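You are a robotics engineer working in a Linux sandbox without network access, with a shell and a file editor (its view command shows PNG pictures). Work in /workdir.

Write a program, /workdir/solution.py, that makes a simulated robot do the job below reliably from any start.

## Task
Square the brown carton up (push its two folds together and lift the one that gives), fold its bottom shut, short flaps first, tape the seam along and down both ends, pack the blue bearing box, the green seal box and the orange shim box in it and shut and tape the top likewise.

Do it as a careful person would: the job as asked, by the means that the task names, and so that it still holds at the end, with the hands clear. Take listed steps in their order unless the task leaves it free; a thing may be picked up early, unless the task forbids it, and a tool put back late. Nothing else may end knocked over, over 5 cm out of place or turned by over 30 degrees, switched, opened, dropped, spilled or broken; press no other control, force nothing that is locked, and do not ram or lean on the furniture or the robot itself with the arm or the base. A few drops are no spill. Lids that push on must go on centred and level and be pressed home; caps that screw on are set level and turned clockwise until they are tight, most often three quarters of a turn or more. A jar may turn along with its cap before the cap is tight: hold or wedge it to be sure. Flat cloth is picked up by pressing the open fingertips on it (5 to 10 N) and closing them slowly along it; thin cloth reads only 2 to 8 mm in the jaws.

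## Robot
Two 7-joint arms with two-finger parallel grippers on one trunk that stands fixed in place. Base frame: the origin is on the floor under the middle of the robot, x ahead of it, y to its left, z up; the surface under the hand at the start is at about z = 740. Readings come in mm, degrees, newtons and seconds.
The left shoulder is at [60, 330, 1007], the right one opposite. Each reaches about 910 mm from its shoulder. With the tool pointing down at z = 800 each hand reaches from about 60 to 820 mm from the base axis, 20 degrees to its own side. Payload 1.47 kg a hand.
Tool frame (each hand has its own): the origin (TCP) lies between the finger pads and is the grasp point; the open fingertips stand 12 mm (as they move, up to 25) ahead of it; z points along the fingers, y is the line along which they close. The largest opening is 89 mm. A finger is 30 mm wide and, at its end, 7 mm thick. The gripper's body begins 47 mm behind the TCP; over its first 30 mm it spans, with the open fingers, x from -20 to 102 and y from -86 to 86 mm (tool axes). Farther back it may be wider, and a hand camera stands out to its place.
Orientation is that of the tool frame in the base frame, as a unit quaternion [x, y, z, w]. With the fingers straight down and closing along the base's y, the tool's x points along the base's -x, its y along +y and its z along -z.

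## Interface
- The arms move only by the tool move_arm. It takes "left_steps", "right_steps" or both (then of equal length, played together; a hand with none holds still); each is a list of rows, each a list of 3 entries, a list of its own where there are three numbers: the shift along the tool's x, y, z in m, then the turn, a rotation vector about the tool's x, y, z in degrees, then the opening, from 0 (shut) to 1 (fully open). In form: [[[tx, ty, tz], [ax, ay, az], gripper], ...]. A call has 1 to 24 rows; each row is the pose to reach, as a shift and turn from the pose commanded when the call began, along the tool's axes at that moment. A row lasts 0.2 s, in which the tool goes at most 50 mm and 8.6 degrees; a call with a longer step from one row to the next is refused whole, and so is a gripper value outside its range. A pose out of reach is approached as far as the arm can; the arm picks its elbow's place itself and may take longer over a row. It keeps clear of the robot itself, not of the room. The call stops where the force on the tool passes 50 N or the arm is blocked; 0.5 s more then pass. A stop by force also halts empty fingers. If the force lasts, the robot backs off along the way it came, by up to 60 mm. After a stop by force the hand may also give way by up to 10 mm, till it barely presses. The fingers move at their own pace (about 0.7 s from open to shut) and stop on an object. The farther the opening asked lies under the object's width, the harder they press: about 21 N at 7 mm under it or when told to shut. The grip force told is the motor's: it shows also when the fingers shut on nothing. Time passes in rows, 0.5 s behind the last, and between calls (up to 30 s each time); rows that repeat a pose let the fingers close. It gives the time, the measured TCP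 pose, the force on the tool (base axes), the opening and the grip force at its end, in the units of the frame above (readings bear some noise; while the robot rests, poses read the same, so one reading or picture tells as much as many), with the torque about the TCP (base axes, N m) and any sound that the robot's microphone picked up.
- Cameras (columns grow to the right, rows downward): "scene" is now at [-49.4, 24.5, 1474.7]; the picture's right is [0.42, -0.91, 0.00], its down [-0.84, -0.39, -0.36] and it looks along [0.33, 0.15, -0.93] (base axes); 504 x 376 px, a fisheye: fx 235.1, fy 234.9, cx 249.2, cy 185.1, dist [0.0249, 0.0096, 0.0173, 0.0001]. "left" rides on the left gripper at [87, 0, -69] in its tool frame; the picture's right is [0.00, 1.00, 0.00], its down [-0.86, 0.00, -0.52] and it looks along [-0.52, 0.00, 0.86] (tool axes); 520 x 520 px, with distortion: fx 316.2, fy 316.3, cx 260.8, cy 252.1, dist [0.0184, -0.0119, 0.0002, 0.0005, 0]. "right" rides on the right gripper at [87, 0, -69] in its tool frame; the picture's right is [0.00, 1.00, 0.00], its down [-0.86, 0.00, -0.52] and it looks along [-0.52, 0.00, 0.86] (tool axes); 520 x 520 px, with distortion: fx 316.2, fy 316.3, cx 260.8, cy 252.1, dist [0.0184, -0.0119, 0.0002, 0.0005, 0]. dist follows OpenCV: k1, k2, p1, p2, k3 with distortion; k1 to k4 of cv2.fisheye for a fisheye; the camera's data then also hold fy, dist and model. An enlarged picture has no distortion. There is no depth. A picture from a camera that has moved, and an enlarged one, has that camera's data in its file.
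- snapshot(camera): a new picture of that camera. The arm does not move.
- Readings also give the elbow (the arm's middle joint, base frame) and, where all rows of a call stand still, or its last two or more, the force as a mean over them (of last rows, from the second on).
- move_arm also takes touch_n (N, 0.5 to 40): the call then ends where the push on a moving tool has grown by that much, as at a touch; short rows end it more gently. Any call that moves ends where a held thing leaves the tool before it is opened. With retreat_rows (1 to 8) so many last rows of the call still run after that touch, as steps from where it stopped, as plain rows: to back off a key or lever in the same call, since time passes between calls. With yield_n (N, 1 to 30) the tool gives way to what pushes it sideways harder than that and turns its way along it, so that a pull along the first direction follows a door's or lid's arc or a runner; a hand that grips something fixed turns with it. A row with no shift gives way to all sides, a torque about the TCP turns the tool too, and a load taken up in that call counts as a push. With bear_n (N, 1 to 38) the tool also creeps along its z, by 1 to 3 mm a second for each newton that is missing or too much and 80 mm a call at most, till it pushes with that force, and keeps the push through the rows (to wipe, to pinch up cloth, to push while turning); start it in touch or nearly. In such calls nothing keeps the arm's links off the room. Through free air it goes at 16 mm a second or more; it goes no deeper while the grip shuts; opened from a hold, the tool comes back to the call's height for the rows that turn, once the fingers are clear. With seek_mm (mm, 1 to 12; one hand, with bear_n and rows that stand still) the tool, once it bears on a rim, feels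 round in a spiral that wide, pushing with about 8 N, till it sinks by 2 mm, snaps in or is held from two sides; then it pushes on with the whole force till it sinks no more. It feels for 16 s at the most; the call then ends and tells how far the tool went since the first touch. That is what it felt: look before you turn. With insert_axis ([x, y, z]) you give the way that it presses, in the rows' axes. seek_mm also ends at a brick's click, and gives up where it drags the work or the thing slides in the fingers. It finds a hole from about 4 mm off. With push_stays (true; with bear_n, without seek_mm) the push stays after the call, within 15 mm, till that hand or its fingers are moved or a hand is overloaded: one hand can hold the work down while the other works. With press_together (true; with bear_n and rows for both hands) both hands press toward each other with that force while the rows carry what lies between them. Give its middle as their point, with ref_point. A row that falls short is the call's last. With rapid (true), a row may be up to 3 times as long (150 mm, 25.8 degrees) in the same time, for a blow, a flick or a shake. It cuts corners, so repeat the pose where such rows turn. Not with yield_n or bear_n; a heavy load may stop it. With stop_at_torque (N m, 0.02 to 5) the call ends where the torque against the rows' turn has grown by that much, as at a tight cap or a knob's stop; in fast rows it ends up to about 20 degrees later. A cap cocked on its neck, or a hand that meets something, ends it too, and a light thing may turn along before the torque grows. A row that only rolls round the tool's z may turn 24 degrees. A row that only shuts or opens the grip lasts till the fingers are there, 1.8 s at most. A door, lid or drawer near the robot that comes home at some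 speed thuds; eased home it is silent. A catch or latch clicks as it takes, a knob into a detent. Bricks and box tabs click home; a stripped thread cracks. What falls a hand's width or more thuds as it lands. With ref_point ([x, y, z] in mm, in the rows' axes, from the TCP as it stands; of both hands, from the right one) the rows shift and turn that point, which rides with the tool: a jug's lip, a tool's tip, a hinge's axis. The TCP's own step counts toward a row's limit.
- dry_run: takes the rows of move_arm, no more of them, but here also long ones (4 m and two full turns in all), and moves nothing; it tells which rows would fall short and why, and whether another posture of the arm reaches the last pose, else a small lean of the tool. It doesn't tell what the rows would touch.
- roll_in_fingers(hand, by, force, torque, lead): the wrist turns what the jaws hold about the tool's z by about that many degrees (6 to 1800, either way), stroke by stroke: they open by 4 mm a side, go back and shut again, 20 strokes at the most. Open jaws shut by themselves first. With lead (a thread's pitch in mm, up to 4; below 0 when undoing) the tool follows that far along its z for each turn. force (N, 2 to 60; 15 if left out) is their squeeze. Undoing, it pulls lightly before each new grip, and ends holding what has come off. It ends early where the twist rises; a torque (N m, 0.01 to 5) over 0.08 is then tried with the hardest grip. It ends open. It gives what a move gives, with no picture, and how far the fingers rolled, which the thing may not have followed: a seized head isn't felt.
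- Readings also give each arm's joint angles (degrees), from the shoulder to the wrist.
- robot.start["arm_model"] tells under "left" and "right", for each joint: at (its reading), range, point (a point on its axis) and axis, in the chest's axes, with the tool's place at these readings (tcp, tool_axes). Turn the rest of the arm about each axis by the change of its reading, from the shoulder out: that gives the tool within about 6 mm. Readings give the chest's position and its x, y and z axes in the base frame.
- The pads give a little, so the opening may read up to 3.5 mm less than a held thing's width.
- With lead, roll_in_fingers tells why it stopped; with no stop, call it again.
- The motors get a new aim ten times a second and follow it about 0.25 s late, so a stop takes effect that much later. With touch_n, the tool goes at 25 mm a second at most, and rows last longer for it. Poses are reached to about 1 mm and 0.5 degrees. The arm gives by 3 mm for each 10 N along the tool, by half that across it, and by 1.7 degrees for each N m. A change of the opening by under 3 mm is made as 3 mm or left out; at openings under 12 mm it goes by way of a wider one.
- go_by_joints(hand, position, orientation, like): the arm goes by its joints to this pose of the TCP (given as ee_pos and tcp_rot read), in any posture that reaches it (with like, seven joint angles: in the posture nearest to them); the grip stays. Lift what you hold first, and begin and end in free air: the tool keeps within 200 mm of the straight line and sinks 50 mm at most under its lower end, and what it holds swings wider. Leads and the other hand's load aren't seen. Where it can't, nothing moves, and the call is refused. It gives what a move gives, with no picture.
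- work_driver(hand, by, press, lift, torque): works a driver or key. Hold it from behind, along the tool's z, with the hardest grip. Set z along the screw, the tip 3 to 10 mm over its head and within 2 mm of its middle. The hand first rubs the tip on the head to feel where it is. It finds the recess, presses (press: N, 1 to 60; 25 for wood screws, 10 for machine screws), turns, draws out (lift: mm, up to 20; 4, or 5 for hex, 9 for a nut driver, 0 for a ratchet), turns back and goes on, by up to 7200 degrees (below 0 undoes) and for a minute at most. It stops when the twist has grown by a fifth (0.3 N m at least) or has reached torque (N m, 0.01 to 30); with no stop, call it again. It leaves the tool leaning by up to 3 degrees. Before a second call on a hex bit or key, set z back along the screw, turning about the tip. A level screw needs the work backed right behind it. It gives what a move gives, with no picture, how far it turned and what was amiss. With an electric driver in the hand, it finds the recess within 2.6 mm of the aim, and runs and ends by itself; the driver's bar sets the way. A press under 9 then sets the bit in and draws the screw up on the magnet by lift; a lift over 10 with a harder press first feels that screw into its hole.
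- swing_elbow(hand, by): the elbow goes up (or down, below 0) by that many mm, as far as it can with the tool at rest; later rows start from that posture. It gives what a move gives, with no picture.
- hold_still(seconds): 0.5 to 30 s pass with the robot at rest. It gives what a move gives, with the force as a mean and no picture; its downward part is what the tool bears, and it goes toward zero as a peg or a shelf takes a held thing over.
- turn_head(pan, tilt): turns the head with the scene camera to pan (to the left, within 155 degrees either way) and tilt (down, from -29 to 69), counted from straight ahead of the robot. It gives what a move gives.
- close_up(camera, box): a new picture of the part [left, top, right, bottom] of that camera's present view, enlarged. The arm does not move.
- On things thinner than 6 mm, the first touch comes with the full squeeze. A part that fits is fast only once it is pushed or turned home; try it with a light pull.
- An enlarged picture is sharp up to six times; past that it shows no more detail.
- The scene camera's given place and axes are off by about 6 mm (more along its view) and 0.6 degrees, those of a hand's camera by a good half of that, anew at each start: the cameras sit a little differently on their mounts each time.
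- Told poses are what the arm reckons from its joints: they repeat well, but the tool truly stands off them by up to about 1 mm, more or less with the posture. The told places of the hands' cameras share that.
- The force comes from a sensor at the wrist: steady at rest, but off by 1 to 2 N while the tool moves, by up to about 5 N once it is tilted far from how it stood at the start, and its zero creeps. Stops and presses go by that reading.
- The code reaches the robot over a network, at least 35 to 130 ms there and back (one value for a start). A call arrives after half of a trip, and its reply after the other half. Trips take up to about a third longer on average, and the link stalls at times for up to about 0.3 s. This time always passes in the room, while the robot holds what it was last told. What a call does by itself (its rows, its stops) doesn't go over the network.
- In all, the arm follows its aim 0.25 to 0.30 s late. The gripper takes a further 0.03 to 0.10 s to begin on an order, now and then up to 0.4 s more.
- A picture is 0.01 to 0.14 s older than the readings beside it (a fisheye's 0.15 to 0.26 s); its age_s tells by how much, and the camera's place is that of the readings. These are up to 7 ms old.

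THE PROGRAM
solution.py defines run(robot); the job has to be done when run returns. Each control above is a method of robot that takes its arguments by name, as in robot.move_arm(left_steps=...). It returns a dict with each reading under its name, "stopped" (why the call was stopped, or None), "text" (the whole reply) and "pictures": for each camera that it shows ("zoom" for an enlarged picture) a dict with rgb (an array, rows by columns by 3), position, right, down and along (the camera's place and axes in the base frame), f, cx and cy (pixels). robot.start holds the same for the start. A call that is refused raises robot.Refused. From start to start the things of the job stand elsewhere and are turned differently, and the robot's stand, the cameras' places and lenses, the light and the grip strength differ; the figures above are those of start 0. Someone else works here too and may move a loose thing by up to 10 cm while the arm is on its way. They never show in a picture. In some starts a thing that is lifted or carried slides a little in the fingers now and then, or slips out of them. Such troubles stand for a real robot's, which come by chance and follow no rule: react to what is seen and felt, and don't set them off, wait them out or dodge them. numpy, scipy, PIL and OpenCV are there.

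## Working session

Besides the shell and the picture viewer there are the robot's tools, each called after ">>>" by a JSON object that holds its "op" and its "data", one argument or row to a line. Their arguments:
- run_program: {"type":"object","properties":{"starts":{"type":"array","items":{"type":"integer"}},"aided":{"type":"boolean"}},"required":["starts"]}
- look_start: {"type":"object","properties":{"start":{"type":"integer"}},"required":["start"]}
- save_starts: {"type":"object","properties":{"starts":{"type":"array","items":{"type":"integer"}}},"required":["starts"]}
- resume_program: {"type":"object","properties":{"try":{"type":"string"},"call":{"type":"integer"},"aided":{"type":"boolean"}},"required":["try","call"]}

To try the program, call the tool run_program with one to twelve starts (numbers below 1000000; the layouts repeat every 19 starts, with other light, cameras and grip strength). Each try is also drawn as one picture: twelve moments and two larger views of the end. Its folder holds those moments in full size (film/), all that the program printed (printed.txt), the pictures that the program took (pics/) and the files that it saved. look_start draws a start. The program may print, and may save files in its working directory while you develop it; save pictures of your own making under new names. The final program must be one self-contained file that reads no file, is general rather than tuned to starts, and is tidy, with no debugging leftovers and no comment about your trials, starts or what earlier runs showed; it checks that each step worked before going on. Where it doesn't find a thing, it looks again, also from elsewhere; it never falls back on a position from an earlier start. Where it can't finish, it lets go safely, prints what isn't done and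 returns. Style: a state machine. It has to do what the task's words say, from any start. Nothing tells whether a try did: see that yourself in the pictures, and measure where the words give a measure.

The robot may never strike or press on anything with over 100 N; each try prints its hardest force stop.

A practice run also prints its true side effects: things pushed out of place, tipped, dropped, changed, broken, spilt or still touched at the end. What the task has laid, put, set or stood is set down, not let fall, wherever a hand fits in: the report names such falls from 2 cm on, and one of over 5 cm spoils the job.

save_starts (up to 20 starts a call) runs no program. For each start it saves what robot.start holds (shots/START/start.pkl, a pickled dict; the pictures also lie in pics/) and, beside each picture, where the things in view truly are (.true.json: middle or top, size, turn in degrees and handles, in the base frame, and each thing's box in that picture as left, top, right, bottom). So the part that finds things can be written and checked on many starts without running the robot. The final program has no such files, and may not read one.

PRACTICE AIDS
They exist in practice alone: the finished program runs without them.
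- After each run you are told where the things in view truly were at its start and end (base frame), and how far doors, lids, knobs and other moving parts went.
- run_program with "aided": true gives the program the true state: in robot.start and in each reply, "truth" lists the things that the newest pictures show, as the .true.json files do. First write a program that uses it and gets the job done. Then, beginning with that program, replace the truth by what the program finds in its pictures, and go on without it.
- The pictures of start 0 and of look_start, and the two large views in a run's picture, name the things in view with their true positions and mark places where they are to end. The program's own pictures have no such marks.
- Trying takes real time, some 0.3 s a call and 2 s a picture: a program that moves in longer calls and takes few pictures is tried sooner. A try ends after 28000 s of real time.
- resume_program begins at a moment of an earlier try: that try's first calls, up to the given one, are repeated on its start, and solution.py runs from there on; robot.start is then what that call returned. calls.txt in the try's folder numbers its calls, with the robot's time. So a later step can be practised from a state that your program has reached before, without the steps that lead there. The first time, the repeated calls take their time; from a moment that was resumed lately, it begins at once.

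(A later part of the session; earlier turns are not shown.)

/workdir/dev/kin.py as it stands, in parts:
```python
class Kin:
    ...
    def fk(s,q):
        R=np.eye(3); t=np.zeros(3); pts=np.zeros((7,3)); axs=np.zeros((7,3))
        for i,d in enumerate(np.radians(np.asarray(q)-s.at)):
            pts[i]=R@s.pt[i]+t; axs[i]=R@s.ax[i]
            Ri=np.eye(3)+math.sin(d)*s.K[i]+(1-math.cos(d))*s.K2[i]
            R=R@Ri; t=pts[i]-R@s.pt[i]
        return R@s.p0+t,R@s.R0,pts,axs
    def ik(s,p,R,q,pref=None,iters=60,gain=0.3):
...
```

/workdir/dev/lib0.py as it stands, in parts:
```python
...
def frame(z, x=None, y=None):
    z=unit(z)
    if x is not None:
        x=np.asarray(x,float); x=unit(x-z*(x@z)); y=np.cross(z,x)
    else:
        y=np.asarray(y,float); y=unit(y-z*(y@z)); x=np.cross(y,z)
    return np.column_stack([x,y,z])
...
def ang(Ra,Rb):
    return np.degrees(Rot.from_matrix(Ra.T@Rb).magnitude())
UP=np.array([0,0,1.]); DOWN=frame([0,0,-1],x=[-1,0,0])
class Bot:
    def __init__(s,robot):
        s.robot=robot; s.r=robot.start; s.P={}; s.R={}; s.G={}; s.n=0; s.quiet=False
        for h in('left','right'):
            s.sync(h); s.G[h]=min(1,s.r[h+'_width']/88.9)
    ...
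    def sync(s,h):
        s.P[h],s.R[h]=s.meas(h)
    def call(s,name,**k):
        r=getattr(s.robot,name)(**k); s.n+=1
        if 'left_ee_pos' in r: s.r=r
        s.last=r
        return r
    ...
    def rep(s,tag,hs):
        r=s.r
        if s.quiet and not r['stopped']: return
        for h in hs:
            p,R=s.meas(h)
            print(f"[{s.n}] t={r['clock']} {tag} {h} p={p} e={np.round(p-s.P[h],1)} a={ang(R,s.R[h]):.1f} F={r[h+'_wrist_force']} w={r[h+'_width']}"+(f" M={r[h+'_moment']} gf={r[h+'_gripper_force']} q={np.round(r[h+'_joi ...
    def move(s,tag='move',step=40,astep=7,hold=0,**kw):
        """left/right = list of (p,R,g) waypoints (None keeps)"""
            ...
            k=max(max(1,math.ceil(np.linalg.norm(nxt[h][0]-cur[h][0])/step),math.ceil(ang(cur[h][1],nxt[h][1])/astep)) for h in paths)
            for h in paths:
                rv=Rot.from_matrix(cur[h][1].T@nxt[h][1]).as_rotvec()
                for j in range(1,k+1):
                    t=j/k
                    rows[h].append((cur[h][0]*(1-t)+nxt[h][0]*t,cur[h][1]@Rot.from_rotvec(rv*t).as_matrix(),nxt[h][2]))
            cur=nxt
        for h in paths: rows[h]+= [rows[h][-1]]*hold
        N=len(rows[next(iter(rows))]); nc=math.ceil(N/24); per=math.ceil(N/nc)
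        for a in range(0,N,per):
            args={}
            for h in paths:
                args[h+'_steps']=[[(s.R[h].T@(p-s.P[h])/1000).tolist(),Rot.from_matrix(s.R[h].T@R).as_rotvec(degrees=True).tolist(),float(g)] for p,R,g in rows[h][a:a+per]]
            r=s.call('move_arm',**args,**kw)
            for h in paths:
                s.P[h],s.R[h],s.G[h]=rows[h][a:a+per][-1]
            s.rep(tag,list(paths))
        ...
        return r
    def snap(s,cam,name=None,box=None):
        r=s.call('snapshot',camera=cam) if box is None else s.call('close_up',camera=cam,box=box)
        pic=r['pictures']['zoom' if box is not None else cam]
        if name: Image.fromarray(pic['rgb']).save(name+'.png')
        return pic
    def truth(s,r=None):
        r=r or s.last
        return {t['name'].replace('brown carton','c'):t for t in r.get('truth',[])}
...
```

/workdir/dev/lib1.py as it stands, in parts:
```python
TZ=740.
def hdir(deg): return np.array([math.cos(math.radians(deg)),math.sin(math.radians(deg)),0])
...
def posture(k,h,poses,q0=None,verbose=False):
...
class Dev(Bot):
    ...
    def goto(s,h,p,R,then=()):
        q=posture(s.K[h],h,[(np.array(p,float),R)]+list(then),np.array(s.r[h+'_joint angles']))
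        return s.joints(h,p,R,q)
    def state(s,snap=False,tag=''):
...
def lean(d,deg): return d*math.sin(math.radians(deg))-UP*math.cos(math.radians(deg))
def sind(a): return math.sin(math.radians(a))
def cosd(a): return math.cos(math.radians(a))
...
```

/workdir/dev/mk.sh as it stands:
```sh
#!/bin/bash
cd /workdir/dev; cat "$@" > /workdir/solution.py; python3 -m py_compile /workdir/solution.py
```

View /tmp/t.png

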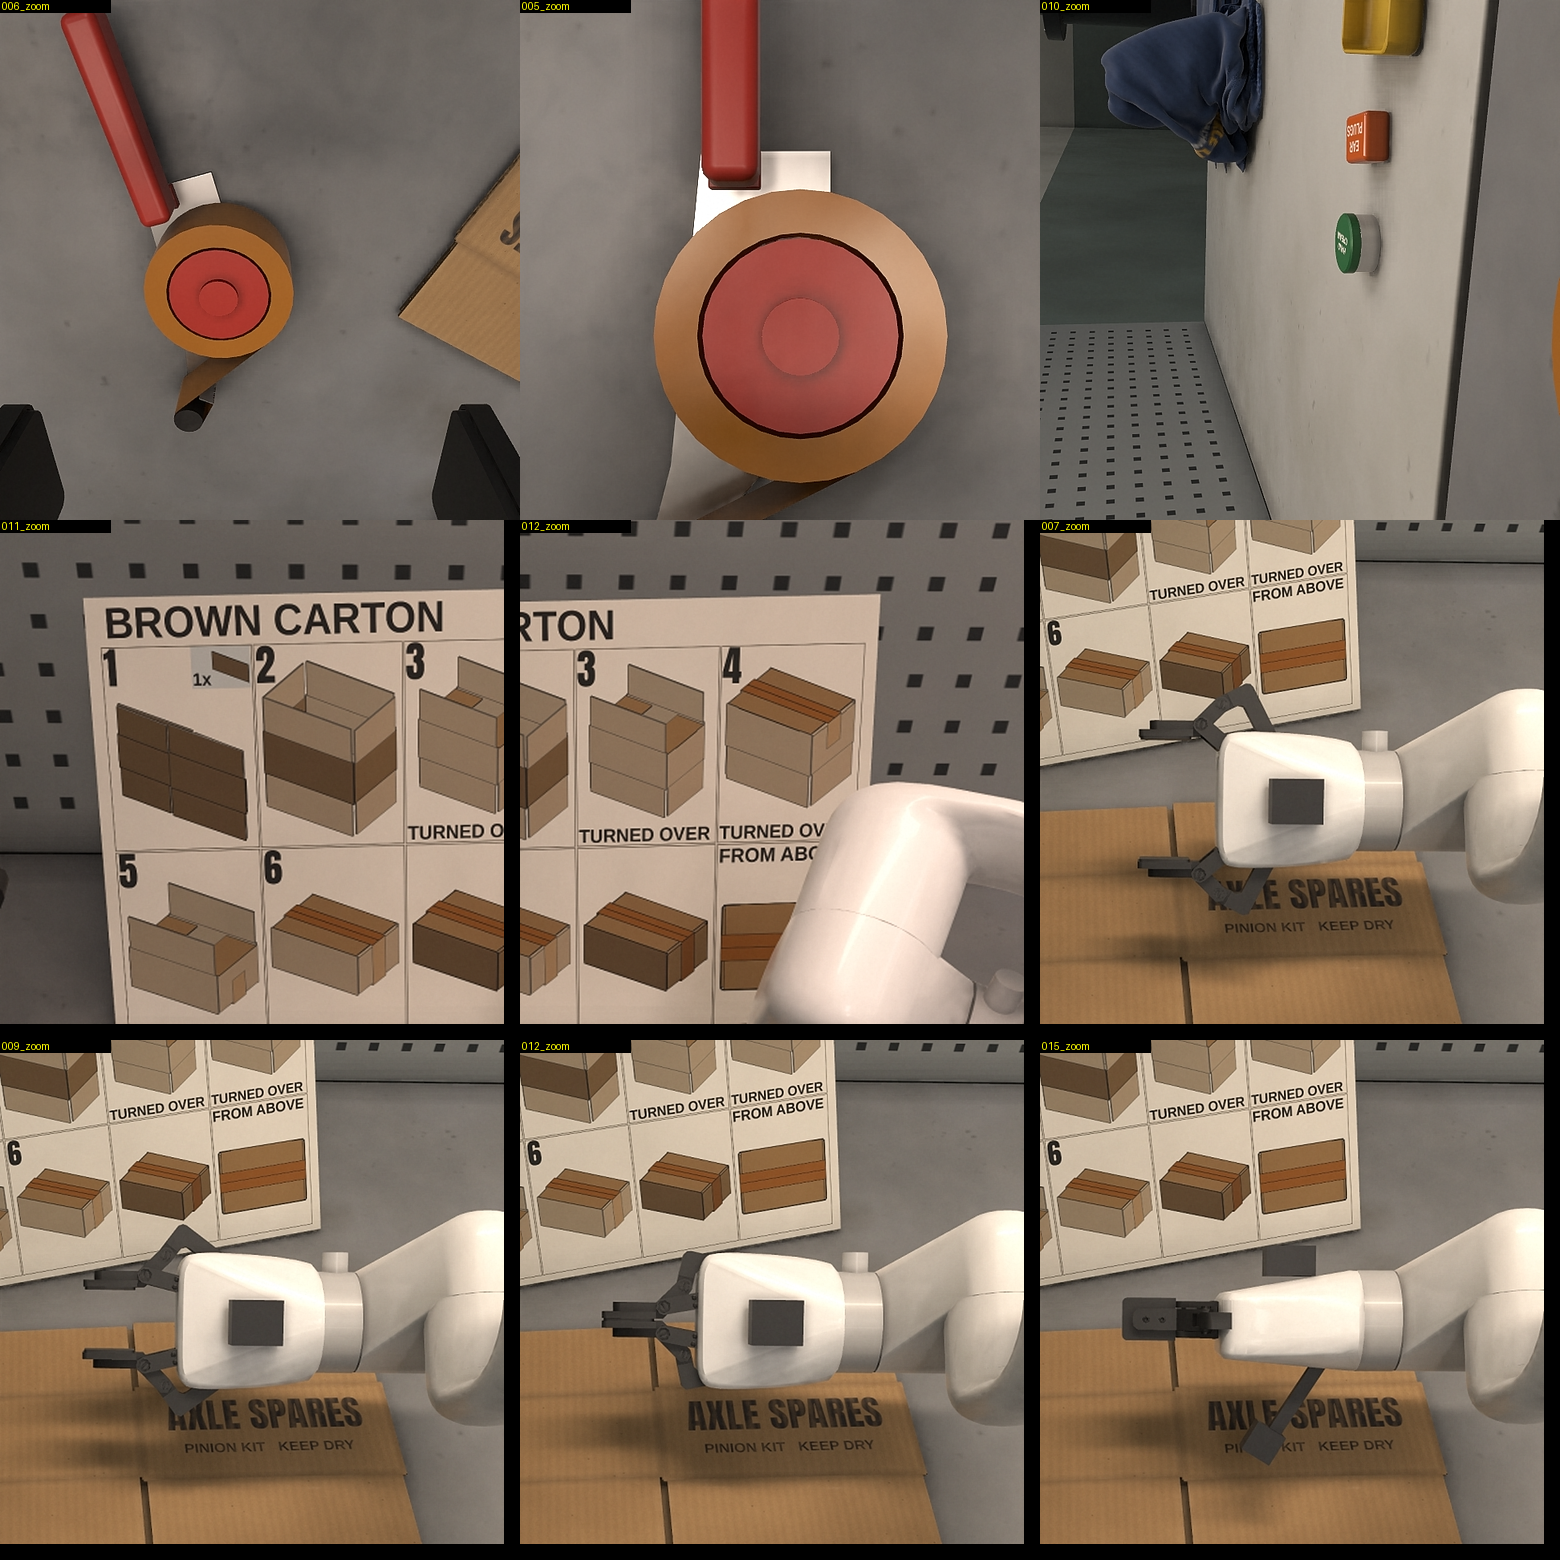

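```bash
cd /workdir/dev; python3 - <<'E'
s=open('lib0.py').read()
old=s[s.index("        N=len(rows[next(iter(rows))])"):s.index("    def snap(")]
new='''        N=len(rows[next(iter(rows))]); nc=math.ceil(N/24); per=math.ceil(N/nc); a=0
        while a<N:
            args={}
            for h in paths:
                args[h+'_steps']=[[(s.R[h].T@(p-s.P[h])/1000).tolist(),Rot.from_matrix(s.R[h].T@R).as_rotvec(degrees=True).tolist(),float(g)] for p,R,g in rows[h][a:a+per]]
            r=s.call('move_arm',**args,**kw)
            for h in paths:
                s.P[h],s.R[h],s.G[h]=rows[h][a:a+per][-1]
            s.rep(tag,list(paths))
            extra=[l for l in r['text'].split('\\n') if not l.startswith(('left_','right_','chest','head','clock','left joints','right joints','hardest press','stops so far','stopped'))]
            if extra: print('     ',' | '.join(extra)[:300])
            if r['stopped'] or 'bear_n' in kw or 'yield_n' in kw or 'out of reach' in r['text']:
                for h in paths: s.sync(h)
            if r['stopped'] and 'left the tool' in r['stopped'] and not s.holding:
                h=next(iter(paths))
                a+=max(1,int(np.argmin([sum(np.linalg.norm(rows[g][i][0]-s.P[g])+3*ang(rows[g][i][1],s.R[g]) for g in paths) for i in range(a,min(N,a+per))])))
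                continue
            if r['stopped']: break
            a+=per
        return r
'''
s=s.replace(old,new).replace("s.n=0; s.quiet=False","s.n=0; s.quiet=False; s.holding=False")
open('lib0.py','w').write(s)
E
cat > sq.py <<'E'
def tipz(g): return 24.3-54.4+math.sqrt(55**2-(g*44.45-8.2)**2)
def corner(c,R,g,side=-1): return (c-R[:,2]*tipz(g)-R[:,0]*15*side,R,g)
def sqpose(c,u,th,al,sq,up=0,G=0.55):
    P=c+u*110+UP*3
    be=th-al
    A=P+220*(-u*cosd(al)+UP*sind(al)); B=P+150*(u*cosd(be)+UP*sind(be))
    ll=max(6,be-62); lr=max(6,al-55)
    RL=frame(lean(u,ll),x=-u); RR=frame(lean(-u,lr),x=u)
    k=np.interp(th,[20,70],[0,1]); w=u*cosd(be)+UP*sind(be)
    cl=A+(1-k)*(-UP*0.9)+k*(-u*3)+w*up; cr=B+k*(u*3-UP*6)
    return corner(cl+u*sq,RL,G),corner(cr-u*sq,RR,G)
def sqgo(b,c,u,seq,**k):
    ps=[sqpose(c,u,*s) for s in seq]
    return b.move(left=[p[0] for p in ps],right=[p[1] for p in ps],**k)
def say(b,*a):
    print(b.n,b.r['clock'],*a,b.r['left_wrist_force'],b.r['right_wrist_force'],end=''); b.state()
def square(b,c,u,top=134,hold=20):
    G=0.55
    l,r=sqpose(c,u,2,0,-8)
    b.goto('left',l[0]+UP*120,l[1],[l[:2],sqpose(c,u,135,50,0)[0][:2]])
    b.goto('right',r[0]+UP*120,r[1],[r[:2],sqpose(c,u,135,50,0)[1][:2]])
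    b.move(left=[(l[0]+UP*15,None,G)],right=[(r[0]+UP*15,None,G)])
    b.move(left=[l],right=[r],step=4)
    b.snap('scene')
    sqgo(b,c,u,[(2,0,11)],step=3,hold=2)
    sqgo(b,c,u,[(5,0,11),(8,0,11),(12,0,11),(16,0,11),(20,0,9)],step=5)
    sqgo(b,c,u,[(25,0,6),(30,0,4),(35,0,3),(40,0,2)],step=7); say(b,40)
    AL=lambda th:np.interp(th,[40,90,135],[0,25,53])
    sqgo(b,c,u,[(th,AL(th),2) for th in np.linspace(45,top,12)],step=12,astep=4,hold=3); say(b,top)
    for t in hold:
        b.call('hold_still',seconds=t); say(b,'hold',t)
    for seq in([(125,44,2),(115,35,2)],[(107,27,2,5),(100,20,2,10)],[(95,12,1,20),(92,6,0,30)],[(90,0,0,40)],[(80,0,-3,40)],[(70,0,-6,40)]):
        sqgo(b,c,u,seq,step=10,astep=4,hold=3); say(b,seq[-1])
E
cat > e2.py <<'E'
def run(robot):
    b=Dev(robot); b.quiet=True
    b.call('turn_head',pan=0,tilt=50)
    square(b,np.array([520,-17,TZ]),hdir(-88),133,[1,2,4,8,15])
    b.move(left=[(b.P['left']+[0,20,0],)],right=[(b.P['right']-[0,60,0],)],step=8); say(b)
    b.call('hold_still',seconds=20); say(b)
E
./mk.sh lib0.py kin.py cam.py model.py lib1.py sq.py e2.py
```

```text
(no output)
```

>>> {"op": "run_program", "data": {
  "starts": [14],
  "aided": true
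}}

```text
start 14: the program ran to its end; ended at 98 s after 24 calls; force stops 0; side effects: none; picture: runs/013_start14/film.png
truly, at the start (base frame, mm): brown carton middle [520.0, -17.0, 742.0], turned -88.0 degrees; blue bearing box middle [411.0, 273.0, 758.0], turned 81.0 degrees; brown carton inside top [478.0, -19.0, 818.0], turned -88.0 degrees; green seal box middle [598.0, 271.0, 750.0], turned 84.0 degrees; orange shim box middle [378.0, 175.0, 752.0], turned 175.0 degrees; brown carton back wall middle [526.0, -167.0, 751.0], turned to 178.0 degrees (shut 90.0, open 0.0); brown carton back top flap middle [612.0, -164.0, 751.0], turned to 0.0 degrees (shut 90.0, open 0.0); brown carton back bottom flap middle [440.0, -171.0, 751.0], turned to 0.0 degrees (shut 90.0, open 0.0); brown carton front top flap middle [606.0, -14.0, 742.0], turned to 0.0 degrees (shut 90.0, open 0.0); brown carton left wall middle [518.0, 18.0, 748.0], turned to 2.0 degrees (shut 90.0, open 0.0); brown carton front bottom flap middle [433.0, -21.0, 742.0], turned to 0.0 degrees (shut 90.0, open 0.0); brown carton left top flap middle [601.0, 21.0, 748.0], turned to 0.0 degrees (shut 90.0, open 0.0); brown carton left bottom flap middle [436.0, 14.0, 748.0], turned to 0.0 degrees (shut 90.0, open 0.0); carton leaflet middle [822.0, -24.0, 873.0], turned -75.0 degrees; red tape gun middle [534.0, -492.0, 769.0], turned 1.0 degrees
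truly, at the end (base frame, mm): brown carton middle [522.0, -18.0, 742.0], turned -88.0 degrees; blue bearing box middle [411.0, 273.0, 758.0], turned 81.0 degrees; green seal box middle [598.0, 271.0, 750.0], turned 84.0 degrees; orange shim box middle [378.0, 175.0, 752.0], turned 175.0 degrees; brown carton left wall middle [519.0, 72.0, 816.0], turned to 73.2 degrees (shut 90.0, open 0.0); brown carton left bottom flap middle [437.0, 70.0, 816.0], turned to 0.0 degrees (shut 90.0, open 0.0); brown carton left top flap middle [601.0, 75.0, 816.0], turned to 0.0 degrees (shut 90.0, open 0.0); brown carton right wall middle [526.0, -151.0, 815.0], turned to 73.2 degrees (shut 90.0, open 0.0); brown carton right bottom flap middle [443.0, -154.0, 815.0], turned to -0.0 degrees (shut 90.0, open 0.0); brown carton right top flap middle [608.0, -149.0, 815.0], turned to -0.0 degrees (shut 90.0, open 0.0); brown carton front bottom flap middle [435.0, -21.0, 742.0], turned to 0.0 degrees (shut 90.0, open 0.0); brown carton front top flap middle [608.0, -15.0, 742.0], turned to 0.0 degrees (shut 90.0, open 0.0); brown carton back wall middle [523.0, -61.0, 889.0], turned to 106.8 degrees (shut 90.0, open 0.0); brown carton back bottom flap middle [437.0, -64.0, 889.0], turned to 0.0 degrees (shut 90.0, open 0.0); brown carton back top flap middle [609.0, -59.0, 889.0], turned to 0.0 degrees (shut 90.0, open 0.0); red tape gun middle [534.0, -492.0, 769.0], turned 1.0 degrees
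truly, parts that move: brown carton back wall turns from 90 (shut) to 0 (open) degrees: 178 at the start, 46.6 to 178 on the way, 106.8 at the end; brown carton back top flap turns from 90 (shut) to 0 (open) degrees: 0 at the start, 0 to 0 on the way, 0 at the end; brown carton back bottom flap turns from 90 (shut) to 0 (open) degrees: 0 at the start, 0 to 0 on the way, 0 at the end; brown carton front top flap turns from 90 (shut) to 0 (open) degrees: 0 at the start, 0 to 0.1 on the way, 0 at the end; brown carton left wall turns from 90 (shut) to 0 (open) degrees: 2 at the start, 2 to 133.4 on the way, 73.2 at the end; brown carton front bottom flap turns from 90 (shut) to 0 (open) degrees: 0 at the start, 0 to 0 on the way, 0 at the end; brown carton left top flap turns from 90 (shut) to 0 (open) degrees: 0 at the start, 0 to 0 on the way, 0 at the end; brown carton left bottom flap turns from 90 (shut) to 0 (open) degrees: 0 at the start, 0 to 0 on the way, 0 at the end
9 23.6 40 [0.5, 2.6, 2.0] [0.5, -5.3, 1.6]  S  lw=39 ([520, -18, 742], -88.0, 0)
11 30.1 133 [0.0, 0.9, -1.2] [-1.4, -2.5, 6.9]  S  lw=133 ([522, -57, 828], -88.0, 53)
12 31.6 hold 1 [0.4, 0.9, -0.7] [-1.2, -2.4, 6.9]  S  lw=133 ([522, -57, 828], -88.0, 53)
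13 34.1 hold 2 [0.2, 0.9, -0.4] [-1.0, -2.4, 6.8]  S  lw=133 ([522, -57, 828], -88.0, 53)
14 38.7 hold 4 [0.3, 1.0, -0.3] [-0.7, -2.3, 7.3]  S  lw=133 ([522, -57, 828], -88.0, 53)
15 47.2 hold 8 [0.5, 1.7, 0.5] [-0.5, -2.3, 7.2]  S  lw=133 ([522, -56, 829], -88.0, 53)
16 62.8 hold 15 [0.5, 1.9, 0.8] [-0.6, -2.3, 7.0]  S  lw=133 ([523, -56, 829], -88.0, 53)
17 65.4 (115, 35, 2) [-0.1, 3.8, 1.9] [-0.7, -2.3, 7.3]  S  lw=115 ([522, -33, 806], -88.0, 36)
18 67.8 (100, 20, 2, 10) [0.2, 2.2, 0.0] [-0.4, -2.3, 7.9]  S  lw=103 ([521, -22, 786], -88.0, 24)
19 70.0 (92, 6, 0, 30) [-0.1, 0.3, -1.1] [-1.0, -1.8, 9.5]  S  lw=98 ([522, -15, 769], -88.0, 14)
20 71.6 (90, 0, 0, 40) [-0.5, 0.6, -1.6] [-1.5, -1.1, 10.2]  S  lw=99 ([522, -14, 762], -88.0, 11)
21 73.4 (80, 0, -3, 40) [-0.1, 4.2, -0.2] [1.1, -1.3, 5.9]  S  lw=88 ([522, -15, 762], -88.0, 11)
22 75.2 (70, 0, -6, 40) [0.3, 3.2, -0.1] [1.2, -1.9, 5.4]  S  lw=78 ([522, -21, 761], -88.0, 10)
23 77.4 [0.0, -0.3, -0.4] [0.5, 0.1, 0.0]  S  lw=73 ([522, -18, 742], -88.0, 0)
24 98.0 [-0.1, -0.3, -0.4] [0.5, 0.1, 0.1]  S  lw=73 ([522, -18, 742], -88.0, 0)
```

```bash
cd /workdir; cut -c1-150 runs/011_start14/printed.txt; ls runs/013_start14/film; python3 - <<'E'
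from PIL import Image
import glob
fs=sorted(glob.glob('runs/013_start14/film/*'))[3:11]
ims=[Image.open(f).crop((190,80,340,230)).resize((450,450),Image.LANCZOS) for f in fs]
W=Image.new('RGB',(1800,900))
for i,m in enumerate(ims): W.paste(m,(450*(i%4),450*(i//4)))
W.save('/tmp/t.png'); print(Image.open(fs[0]).size)
E
```

```text
  S  lw=2 ([520, -17, 742], -88.0, 0)
50 5.0 [-0.6, 6.2, -1.3] [-0.4, -6.9, 3.4]  S  lw=49 ([520, -18, 752], -87.0, 5)
60 10.0 [-0.7, 6.6, -0.3] [-0.7, -8.4, 6.1]  S  lw=59 ([521, -19, 762], -87.0, 11)
70 15.0 [-0.3, 5.5, -0.5] [0.5, -7.1, 6.1]  S  lw=70 ([521, -21, 772], -87.0, 16)
80 20.0 [-0.4, 4.4, -0.5] [-0.1, -6.7, 7.2]  S  lw=80 ([521, -23, 782], -88.0, 21)
90 25.0 [0.1, 3.8, -0.8] [0.3, -5.4, 7.0]  S  lw=91 ([521, -27, 791], -87.0, 27)
100 30.75 [-0.4, 2.5, -0.6] [0.0, -4.8, 7.1]  S  lw=101 ([521, -32, 801], -87.0, 33)
110 36.5 [-0.2, 1.1, -1.7] [0.5, -3.7, 8.6]  S  lw=112 ([521, -39, 810], -87.0, 38)
120 42.25 [0.2, 2.2, -0.6] [-0.8, -3.2, 8.1]  S  lw=121 ([522, -44, 817], -87.0, 43)
130 48.0 [-0.3, 0.9, -1.1] [0.0, -2.1, 6.3]  S  lw=132 ([522, -52, 824], -87.0, 49)
120 42.25 [-0.4, 2.0, 0.1] [0.5, -2.1, 5.8]  S  lw=122 ([522, -44, 817], -87.0, 43)
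110 36.5 [-0.2, 2.6, 0.6] [0.3, -2.5, 5.8]  S  lw=112 ([522, -37, 808], -88.0, 38)
100 30.75 [-0.4, 4.6, 1.3] [-0.1, -2.6, 5.5]  S  lw=102 ([522, -31, 799], -88.0, 32)
90 25.0 [-0.2, 4.9, 0.8] [0.7, -2.8, 5.5]  S  lw=91 ([522, -25, 789], -88.0, 26)
80 20.0 [-0.4, 5.8, 1.1] [1.0, -3.7, 6.1]  S  lw=81 ([522, -22, 780], -88.0, 21)
70 15.0 [-0.3, 5.5, 0.8] [0.7, -4.0, 5.3]  S  lw=71 ([522, -19, 771], -88.0, 15)
60 10.0 [0.0, 0.0, -0.1] [-0.1, 0.2, 0.9]  S  lw=50 ([520, -12, 742], -88.0, 0)
  S  lw=50 ([520, -12, 742], -88.0, 0)
00_0s.png
01_8s.png
02_13s.png
03_16s.png
04_21s.png
05_27s.png
06_47s.png
07_63s.png
08_68s.png
09_73s.png
10_98s.png
11_98s.png
(640, 400)
```

View /tmp/t.png

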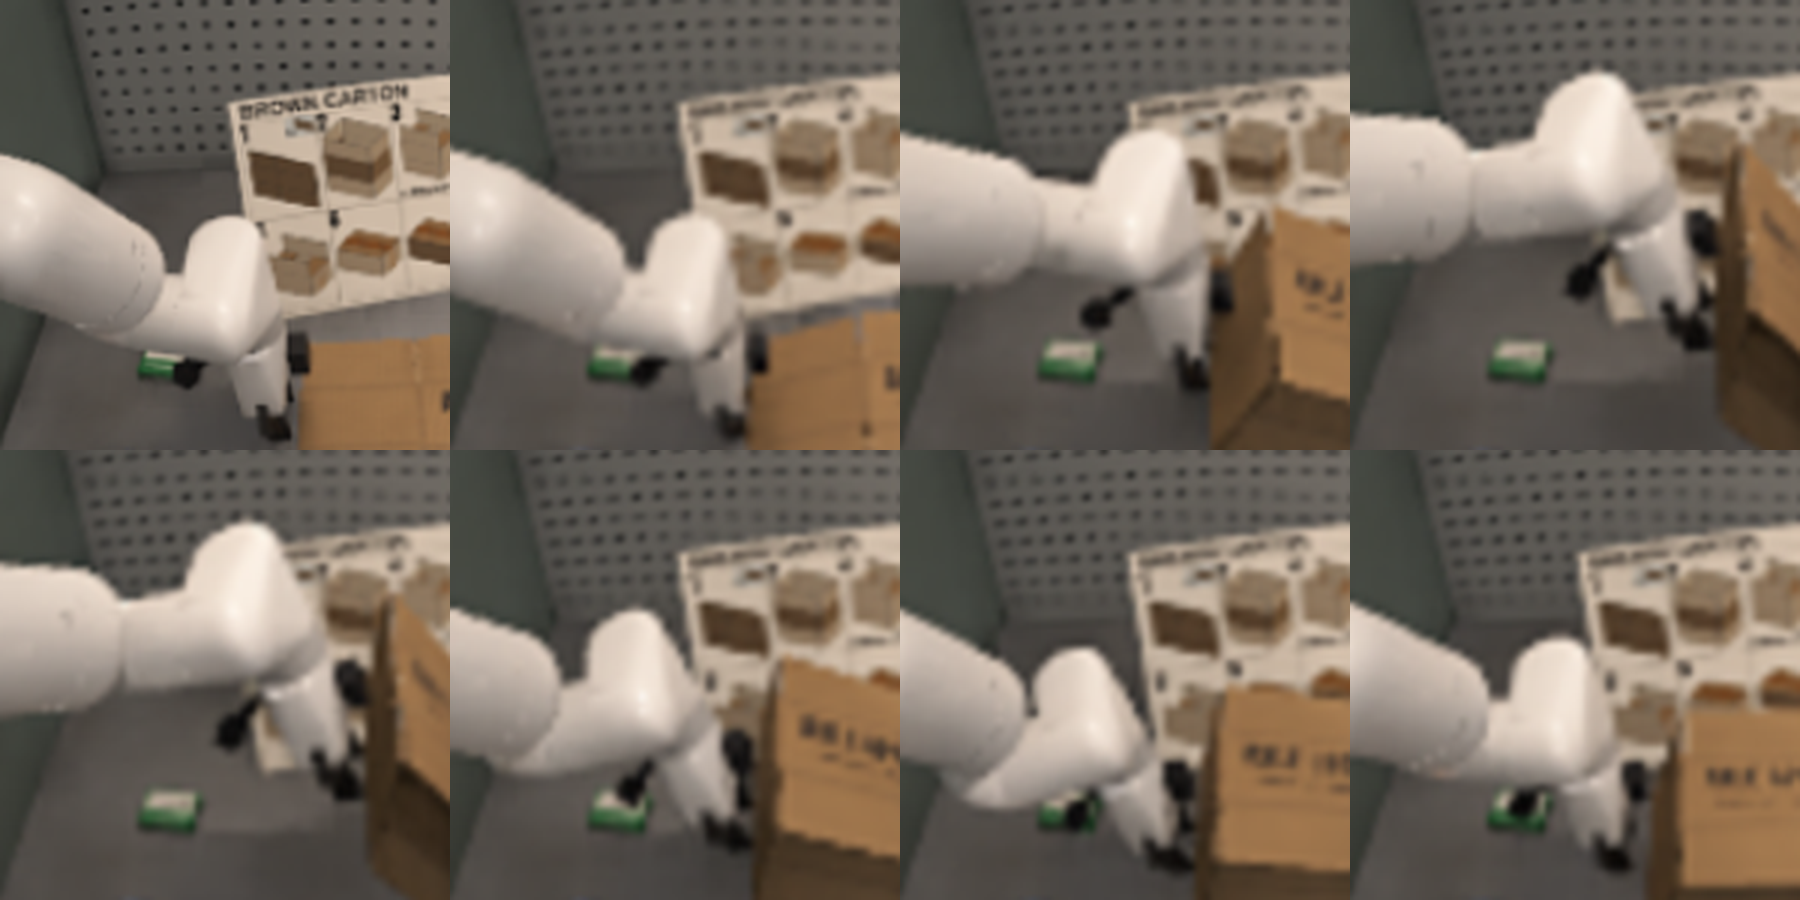

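```bash
cd /workdir/dev; python3 - <<'E'
s=open('sq.py').read()
s=s[:s.index("    for t in hold:")]+'''    b.call('hold_still',seconds=hold)
    for seq in([(128,44,2),(120,35,2),(112,25,2),(104,15,2)],[(98,8,2),(95,4,1)]):
        sqgo(b,c,u,seq,step=12,astep=4,hold=2); say(b,seq[-1])
    b.move(left=[(b.P['left']-u*8,)],step=2); say(b,'left off')
    b.move(left=[(b.P['left']-u*20+UP*20,)],right=[(b.P['right']+u*8+UP*10,),(b.P['right']+u*30+UP*20,)],step=4); say(b,'right off')
def clamp_pose(C,u,m,sq,lam=60,g=0.8):
    out=[]
    for d in(u,-u):
        R=frame(d*sind(lam)-m*cosd(lam),x=m)
        out.append(corner(C-d*(113-sq),R,g,+1))
    return out
def both(b,ps,**k):
    return b.move(left=[p[0] for p in ps],right=[p[1] for p in ps],**k)
def turn(b,C0,C1,u0,u1,ext,sgn=1,sq=4,lam=60):
    """ext = (down0, ahead0): how far the carton reaches below C before and after"""
    def pose(f,sq,dz=0):
        a0=math.atan2(u0[1],u0[0]); a1=math.atan2(u1[1],u1[0]); u=hdir(math.degrees(a0+(a1-a0)*f))
        v=np.cross(UP,u); r=90*f
        C=C0*(1-f)+C1*f; C[2]=TZ+ext[0]*cosd(r)+ext[1]*sind(r)+dz
        return clamp_pose(C,u,UP*cosd(r-45)+v*sgn*sind(r-45),sq,lam)
    st=pose(0,-25); path=[pose(f,sq,10) for f in np.linspace(0,1,13)]
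    for i,h in enumerate(('left','right')):
        b.move(**{h:[(b.P[h]+UP*max(0,930-b.P[h][2]),None,0.8)]})
        b.goto(h,st[i][0]+UP*90,st[i][1],[st[i][:2]]+[p[i][:2] for p in path[::3]])
        print(h,np.round(b.r[h+'_joint angles']),b.r[h+'_elbow'])
    both(b,[st]); say(b,'pre')
    both(b,[pose(0,-3)],step=10); both(b,[pose(0,sq)],step=2,hold=2); say(b,'clamped')
    b.snap('scene',box=[170,90,350,270])
    both(b,[pose(0,sq,10)]+path[1:7],step=12); say(b,'half')
    both(b,path[7:],step=12); say(b,'turned')
    for h in('left','right'): print(h,np.round(b.r[h+'_joint angles']),b.r[h+'_elbow'])
    both(b,[pose(1,sq,0)],step=3); say(b,'down')
    both(b,[pose(1,-4,0)],step=3); both(b,[pose(1,-30,0)],step=12); say(b,'free')
    b.snap('scene',box=[170,90,350,270])
'''
open('sq.py','w').write(s)
E
cat > e2.py <<'E'
def run(robot):
    b=Dev(robot); b.quiet=True
    b.call('turn_head',pan=0,tilt=50)
    u=hdir(-88)
    square(b,np.array([520,-17,TZ]),u,134,2)
    t=b.truth(); C=(np.array(t['c']['centre'])+t['c back wall']['centre'])/2
    turn(b,C,np.array([480,-20,0.]),u,u,(78,124))
E
./mk.sh lib0.py kin.py cam.py model.py lib1.py sq.py e2.py
```

```text
(no output)
```

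>>> {"op": "run_program", "data": {
  "starts": [14],
  "aided": true
}}

```text
start 14: the program ran to its end; ended at 72 s after 30 calls; force stops 0; side effects: none; picture: runs/014_start14/film.png
truly, at the start (base frame, mm): brown carton middle [520.0, -17.0, 742.0], turned -88.0 degrees; blue bearing box middle [411.0, 273.0, 758.0], turned 81.0 degrees; brown carton inside top [478.0, -19.0, 818.0], turned -88.0 degrees; green seal box middle [598.0, 271.0, 750.0], turned 84.0 degrees; orange shim box middle [378.0, 175.0, 752.0], turned 175.0 degrees; brown carton back wall middle [526.0, -167.0, 751.0], turned to 178.0 degrees (shut 90.0, open 0.0); brown carton back top flap middle [612.0, -164.0, 751.0], turned to 0.0 degrees (shut 90.0, open 0.0); brown carton back bottom flap middle [440.0, -171.0, 751.0], turned to 0.0 degrees (shut 90.0, open 0.0); brown carton front top flap middle [606.0, -14.0, 742.0], turned to 0.0 degrees (shut 90.0, open 0.0); brown carton left wall middle [518.0, 18.0, 748.0], turned to 2.0 degrees (shut 90.0, open 0.0); brown carton front bottom flap middle [433.0, -21.0, 742.0], turned to 0.0 degrees (shut 90.0, open 0.0); brown carton left top flap middle [601.0, 21.0, 748.0], turned to 0.0 degrees (shut 90.0, open 0.0); brown carton left bottom flap middle [436.0, 14.0, 748.0], turned to 0.0 degrees (shut 90.0, open 0.0); carton leaflet middle [822.0, -24.0, 873.0], turned -75.0 degrees; red tape gun middle [534.0, -492.0, 769.0], turned 1.0 degrees
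truly, at the end (base frame, mm): brown carton middle [360.0, 73.0, 755.0], turned -79.0 degrees; blue bearing box middle [411.0, 273.0, 758.0], turned 81.0 degrees; brown carton inside top [321.0, 55.0, 832.0], turned -79.0 degrees; green seal box middle [598.0, 271.0, 750.0], turned 84.0 degrees; orange shim box middle [376.0, 184.0, 752.0], turned -173.0 degrees; brown carton left top flap middle [432.0, 135.0, 815.0], turned to -0.1 degrees (shut 90.0, open 0.0); brown carton front top flap middle [445.0, 89.0, 756.0], turned to 1.0 degrees (shut 90.0, open 0.0); brown carton left wall middle [351.0, 120.0, 815.0], turned to 41.3 degrees (shut 90.0, open 0.0); brown carton right top flap middle [474.0, -81.0, 784.0], turned to 0.6 degrees (shut 90.0, open 0.0); brown carton right wall middle [393.0, -97.0, 784.0], turned to 41.3 degrees (shut 90.0, open 0.0); brown carton back top flap middle [469.0, -33.0, 843.0], turned to 0.0 degrees (shut 90.0, open 0.0); brown carton back wall middle [384.0, -50.0, 843.0], turned to 138.7 degrees (shut 90.0, open 0.0); brown carton right bottom flap middle [312.0, -112.0, 784.0], turned to 0.0 degrees (shut 90.0, open 0.0); brown carton left bottom flap middle [270.0, 104.0, 815.0], turned to 0.1 degrees (shut 90.0, open 0.0); brown carton back bottom flap middle [299.0, -66.0, 843.0], turned to 0.0 degrees (shut 90.0, open 0.0); brown carton front bottom flap middle [276.0, 57.0, 756.0], turned to 0.4 degrees (shut 90.0, open 0.0)
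truly, parts that move: brown carton back wall turns from 90 (shut) to 0 (open) degrees: 178 at the start, 45.8 to 178 on the way, 138.7 at the end; brown carton back top flap turns from 90 (shut) to 0 (open) degrees: 0 at the start, 0 to 0 on the way, 0 at the end; brown carton back bottom flap turns from 90 (shut) to 0 (open) degrees: 0 at the start, 0 to 0 on the way, 0 at the end; brown carton front top flap turns from 90 (shut) to 0 (open) degrees: 0 at the start, 0 to 4.6 on the way, 1 at the end; brown carton left wall turns from 90 (shut) to 0 (open) degrees: 2 at the start, 2 to 134.2 on the way, 41.3 at the end; brown carton front bottom flap turns from 90 (shut) to 0 (open) degrees: 0 at the start, 0 to 0.4 on the way, 0.4 at the end; brown carton left top flap turns from 90 (shut) to 0 (open) degrees: 0 at the start, -2.3 to 0.3 on the way, -0.1 at the end; brown carton left bottom flap turns from 90 (shut) to 0 (open) degrees: 0 at the start, 0 to 0.1 on the way, 0.1 at the end
9 23.7 40 [0.5, 2.8, 2.0] [-0.1, -5.1, 1.5]  S  lw=39 ([520, -18, 742], -88.0, 0)
11 30.1 134 [-0.3, 0.8, -0.7] [-1.4, -3.1, 7.8]  S  lw=134 ([522, -58, 829], -88.0, 53)
13 36.4 (104, 15, 2) [-0.2, 2.3, -0.6] [-0.6, -1.1, 9.7]  S  lw=104 ([522, -18, 772], -88.0, 16)
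14 38.4 (95, 4, 1) [0.0, 2.5, -1.6] [-0.4, -0.3, 9.4]  S  lw=96 ([522, -14, 752], -88.0, 5)
15 39.8 left off [0.0, -0.2, -0.8] [-0.1, -0.1, 9.6]  S  lw=90 ([521, -13, 742], -88.0, 0)
16 43.4 right off [-0.4, -0.5, -0.6] [0.4, 0.2, 0.2]  S  lw=84 ([521, -13, 742], -88.0, 0)
left [ 11.  34. -20. 129. -76. -75. -28.] [265.9, 308.9, 1221.1]
right [  95.  -72.  -98.  144.   -5.   12. -133.] [135.9, -605.0, 1091.0]
21 57.3 pre [-1.2, 2.8, 0.5] [0.9, -5.6, 4.3]  S  lw=43 ([501, 53, 742], -82.0, 0)
23 60.9 clamped [-4.3, 19.9, 5.8] [2.7, -19.3, 10.5]  S  lw=45 ([503, 65, 742], -81.0, 0)
25 64.7 half [-1.0, 2.1, 0.3] [1.0, -3.0, -0.7]  S  fT=4 lw=57 ([439, 45, 779], -78.0, 20)
26 67.7 turned [-1.1, 0.2, -0.2] [0.2, -0.8, 0.3]  S  fT=5 lT=-2 lw=30 rT=1 ([382, 85, 825], -75.0, 45)
left [   4.   56.   -7.   88. -114.  -88.   81.] [332.2, 316.0, 1128.2]
right [ 122.  -55. -116.  115.   17.   66.  -70.] [234.1, -519.9, 1156.0]
27 69.1 down [-1.0, -0.3, 0.0] [0.3, -0.7, -0.2]  S  fT=4 lT=-2 lw=27 rT=1 ([383, 84, 823], -74.0, 43)
29 71.5 free [-1.4, -0.6, -1.7] [0.1, 0.1, 0.1]  S  fT=1 lw=41 rT=1 ([360, 73, 755], -79.0, 7)
```

```bash
cd /workdir; cat > dev/film.py <<'E'
import sys,glob
from PIL import Image, ImageDraw
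d=sorted(glob.glob('/workdir/runs/*'))[-1]
a,b=int(sys.argv[1]),int(sys.argv[2])
fs=sorted(glob.glob(d+'/film/*'))[a:b]
box=tuple(int(x) for x in sys.argv[3].split(',')) if len(sys.argv)>3 else (120,40,520,340)
w,h=box[2]-box[0],box[3]-box[1]; k=480/w
cols=min(3,len(fs)); W=Image.new('RGB',(480*cols,int(h*k)*((len(fs)+cols-1)//cols)))
for i,f in enumerate(fs):
    m=Image.open(f).crop(box).resize((480,int(h*k)),Image.LANCZOS); ImageDraw.Draw(m).text((2,2),f.split('/')[-1],fill='yellow'); W.paste(m,(480*(i%cols),int(h*k)*(i//cols)))
W.save('/tmp/t.png')
E
python3 dev/film.py 5 11; sed -n 14,24p runs/014_start14/calls.txt | cut -c1-200
```

```text
14 38.4 s move_arm
15 39.8 s move_arm
16 43.4 s move_arm
17 44.9 s move_arm
18 48.8 s go_by_joints
19 50.2 s move_arm
20 56.1 s go_by_joints
21 57.3 s move_arm
22 59.0 s move_arm
23 60.9 s move_arm
24 60.9 s close_up
```

View /tmp/t.png

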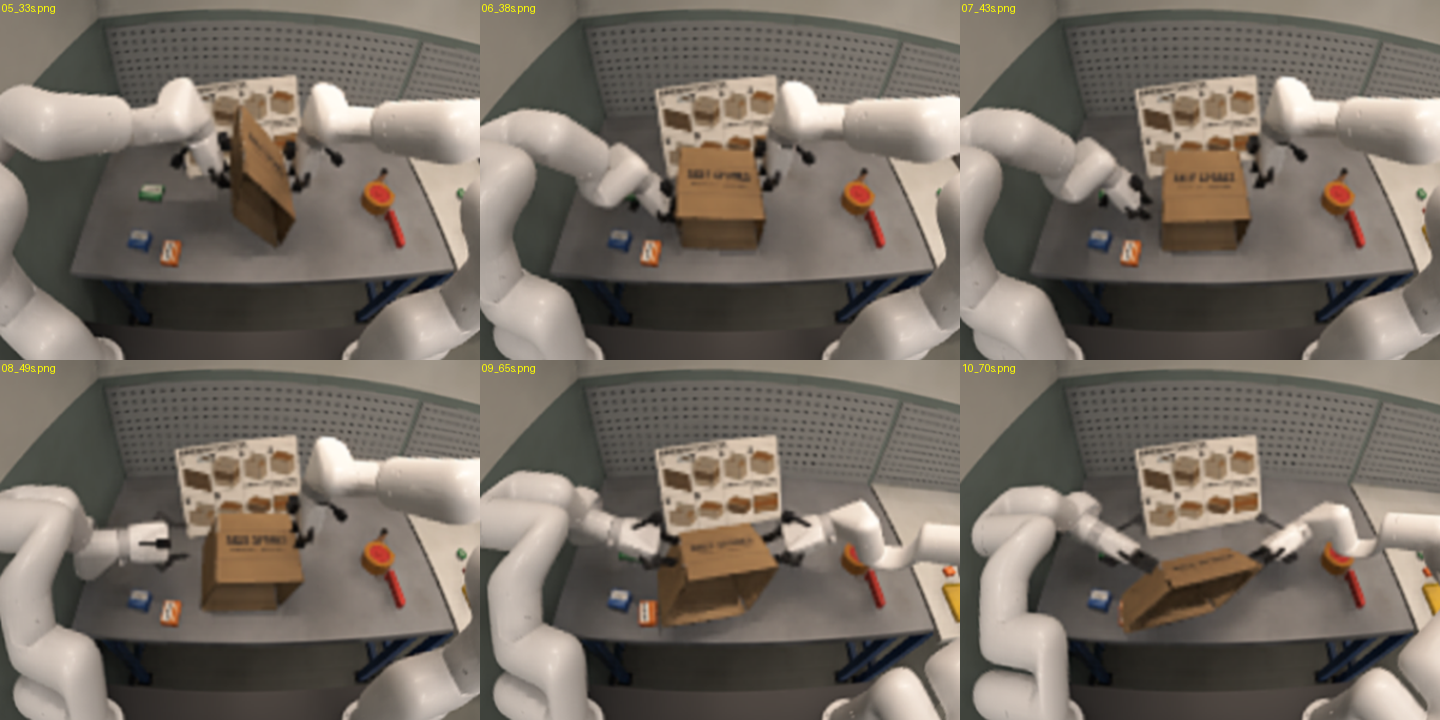

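```bash
cd /workdir/dev; cat > t.py <<'E'
exec(''.join(open(f).read() for f in 'lib0.py kin.py cam.py model.py lib1.py sq.py'.split()))
import pickle
st=pickle.load(open('../shots/14/start.pkl','rb'))
K={h:Kin(st,h) for h in('left','right')}
def cp(C,u,m,sq,lam=32,g=0.8):
    out=[]
    for d in(u,-u):
        R=frame(d*sind(lam)-m*cosd(lam),x=-d)
        out.append(corner(C-d*(113-sq),R,g,-1))
    return out
u=hdir(-90); v=np.cross(UP,u)
for xc,yc in((420,-40),(480,-40),(560,-40)):
  for i,h in enumerate(('left','right')):
    path=[cp(np.array([xc,yc,850.]),u,UP*cosd(r)+v*sind(r),0)[i][:2] for r in (0,-15,-30,-45,-30,-15,0,15,30,45)]
    q=posture(K[h],h,path)
    print(xc,h)
    for j,(p,R) in enumerate(path):
        q,e=K[h].ik(p,R,q)
        if j in(0,3,9): print('  ',np.round(q),round(e,1),np.round(K[h].fk(q)[2][3]),np.round(K[h].fk(q)[2][5]))
E
python3 t.py
```

```text
420 left
   [ 23.  -2.   0. 144.  54.  37.  70.] 0.0 [  99.  313. 1302.] [ 349.  204. 1080.]
   [ 24.  -7.   9. 153. 159.  21. -46.] 0.0 [  71.  316. 1304.] [ 286.  181. 1061.]
   [ 21.  26. -10. 110.  43.  86.  94.] 0.0 [ 228.  276. 1247.] [ 517.  230. 1055.]
420 right
   [ 11.  -6.  -0. 147.  49.  44.  63.] 0.0 [  83. -326. 1304.] [ 353. -276. 1085.]
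   [ 17. -15.   3. 162. 136.  26. -33.] 0.0 [  38. -334. 1304.] [ 273. -252. 1056.]
   [ 12.  25. -11. 112.  37.  90.  88.] 0.0 [ 228. -303. 1252.] [ 520. -304. 1058.]
480 left
   [ 20.   7.  -0. 132.  51.  40.  70.] 0.0 [ 144.  299. 1291.] [ 408.  204. 1080.]
   [ 25.   2.   4. 144. 150.  21. -41.] 0.0 [ 115.  301. 1298.] [ 341.  177. 1060.]
   [11. 36. -1. 95. 39. 89. 99.] 0.0 [ 269.  290. 1215.] [ 576.  235. 1052.]
480 right
   [  9.   4.  -0. 135.  47.  46.  63.] 0.0 [ 134. -319. 1295.] [ 412. -277. 1084.]
   [ 13.  -4.   3. 151. 130.  27. -31.] 0.0 [  91. -320. 1303.] [ 331. -251. 1055.]
   [ 5. 34. -3. 97. 35. 93. 93.] 0.0 [ 268. -315. 1220.] [ 578. -309. 1055.]
560 left
   [ 17.  20.  -1. 115.  46.  46.  73.] 0.0 [ 202.  287. 1266.] [ 487.  207. 1078.]
   [ 17.  13.   7. 130. 138.  19. -33.] 0.0 [ 169.  289. 1281.] [ 413.  172. 1056.]
   [  5.  52.   6.  68.  34.  97. 107.] 0.0 [ 322.  303. 1146.] [ 653.  244. 1046.]
560 right
   [  7.  17.  -1. 118.  44.  50.  66.] 0.0 [ 196. -313. 1271.] [ 491. -280. 1083.]
   [  5.   9.   9. 137. 123.  25. -26.] 0.0 [ 154. -314. 1289.] [ 405. -248. 1052.]
   [ -1.  50.   3.  69.  32. 102. 100.] 0.0 [ 319. -330. 1153.] [ 655. -317. 1051.]
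```

```bash
cd /workdir/dev; python3 - <<'E'
s=open('sq.py').read()
s=s[:s.index("def clamp_pose")]+'''def clamp_pose(C,u,m,sq,lam=32,g=0.8):
    out=[]
    for d in(u,-u):
        R=frame(d*sind(lam)-m*cosd(lam),x=-d)
        out.append(corner(C-d*(113-sq),R,g,-1))
    return out
def both(b,ps,**k):
    return b.move(left=[p[0] for p in ps],right=[p[1] for p in ps],**k)
def joints(b):
    for h in('left','right'): print(' ',h,np.round(b.r[h+'_joint angles']),b.r[h+'_elbow'])
def turn(b,C0,C1,u0,u1,ext,sgn=1,sq=4):
    """ext = how far the carton reaches below C before and after"""
    def pose(f,sq,dz=0):
        a0=math.atan2(u0[1],u0[0]); a1=math.atan2(u1[1],u1[0]); u=hdir(math.degrees(a0+(a1-a0)*f))
        v=np.cross(UP,u); r=90*f
        C=C0*(1-f)+C1*f; C[2]=TZ+ext[0]*cosd(r)+ext[1]*sind(r)+dz
        r=5+sgn*(r-45)
        return clamp_pose(C,u,UP*cosd(r)+v*sind(r),sq)
    path=[pose(f,sq,10) for f in np.linspace(0,1,13)]
    both(b,[pose(0,-30,50),pose(0,-25)]); say(b,'pre'); joints(b)
    both(b,[pose(0,-6)],step=10); both(b,[pose(0,sq)],step=2,hold=2); say(b,'clamped')
    both(b,path[:7],step=12); say(b,'half')
    both(b,path[7:],step=12); say(b,'turned'); joints(b)
    both(b,[pose(1,sq,0)],step=3,hold=1); say(b,'down')
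    both(b,[pose(1,-4,0),pose(1,-10,0)],step=3); both(b,[pose(1,-35,0)],step=12); say(b,'free')
    b.snap('scene',box=[170,70,350,250])
'''
open('sq.py','w').write(s)
E
cat > e2.py <<'E'
def run(robot):
    b=Dev(robot); b.quiet=True
    u=hdir(-88); b.snap('scene')
    t=b.truth(); C=(np.array(t['c']['centre'])+t['c back wall']['centre'])/2
    turn(b,C,np.array([480,-40,0.]),u,hdir(-90),(78,124))
E
./mk.sh lib0.py kin.py cam.py model.py lib1.py sq.py e2.py
```

```text
(no output)
```

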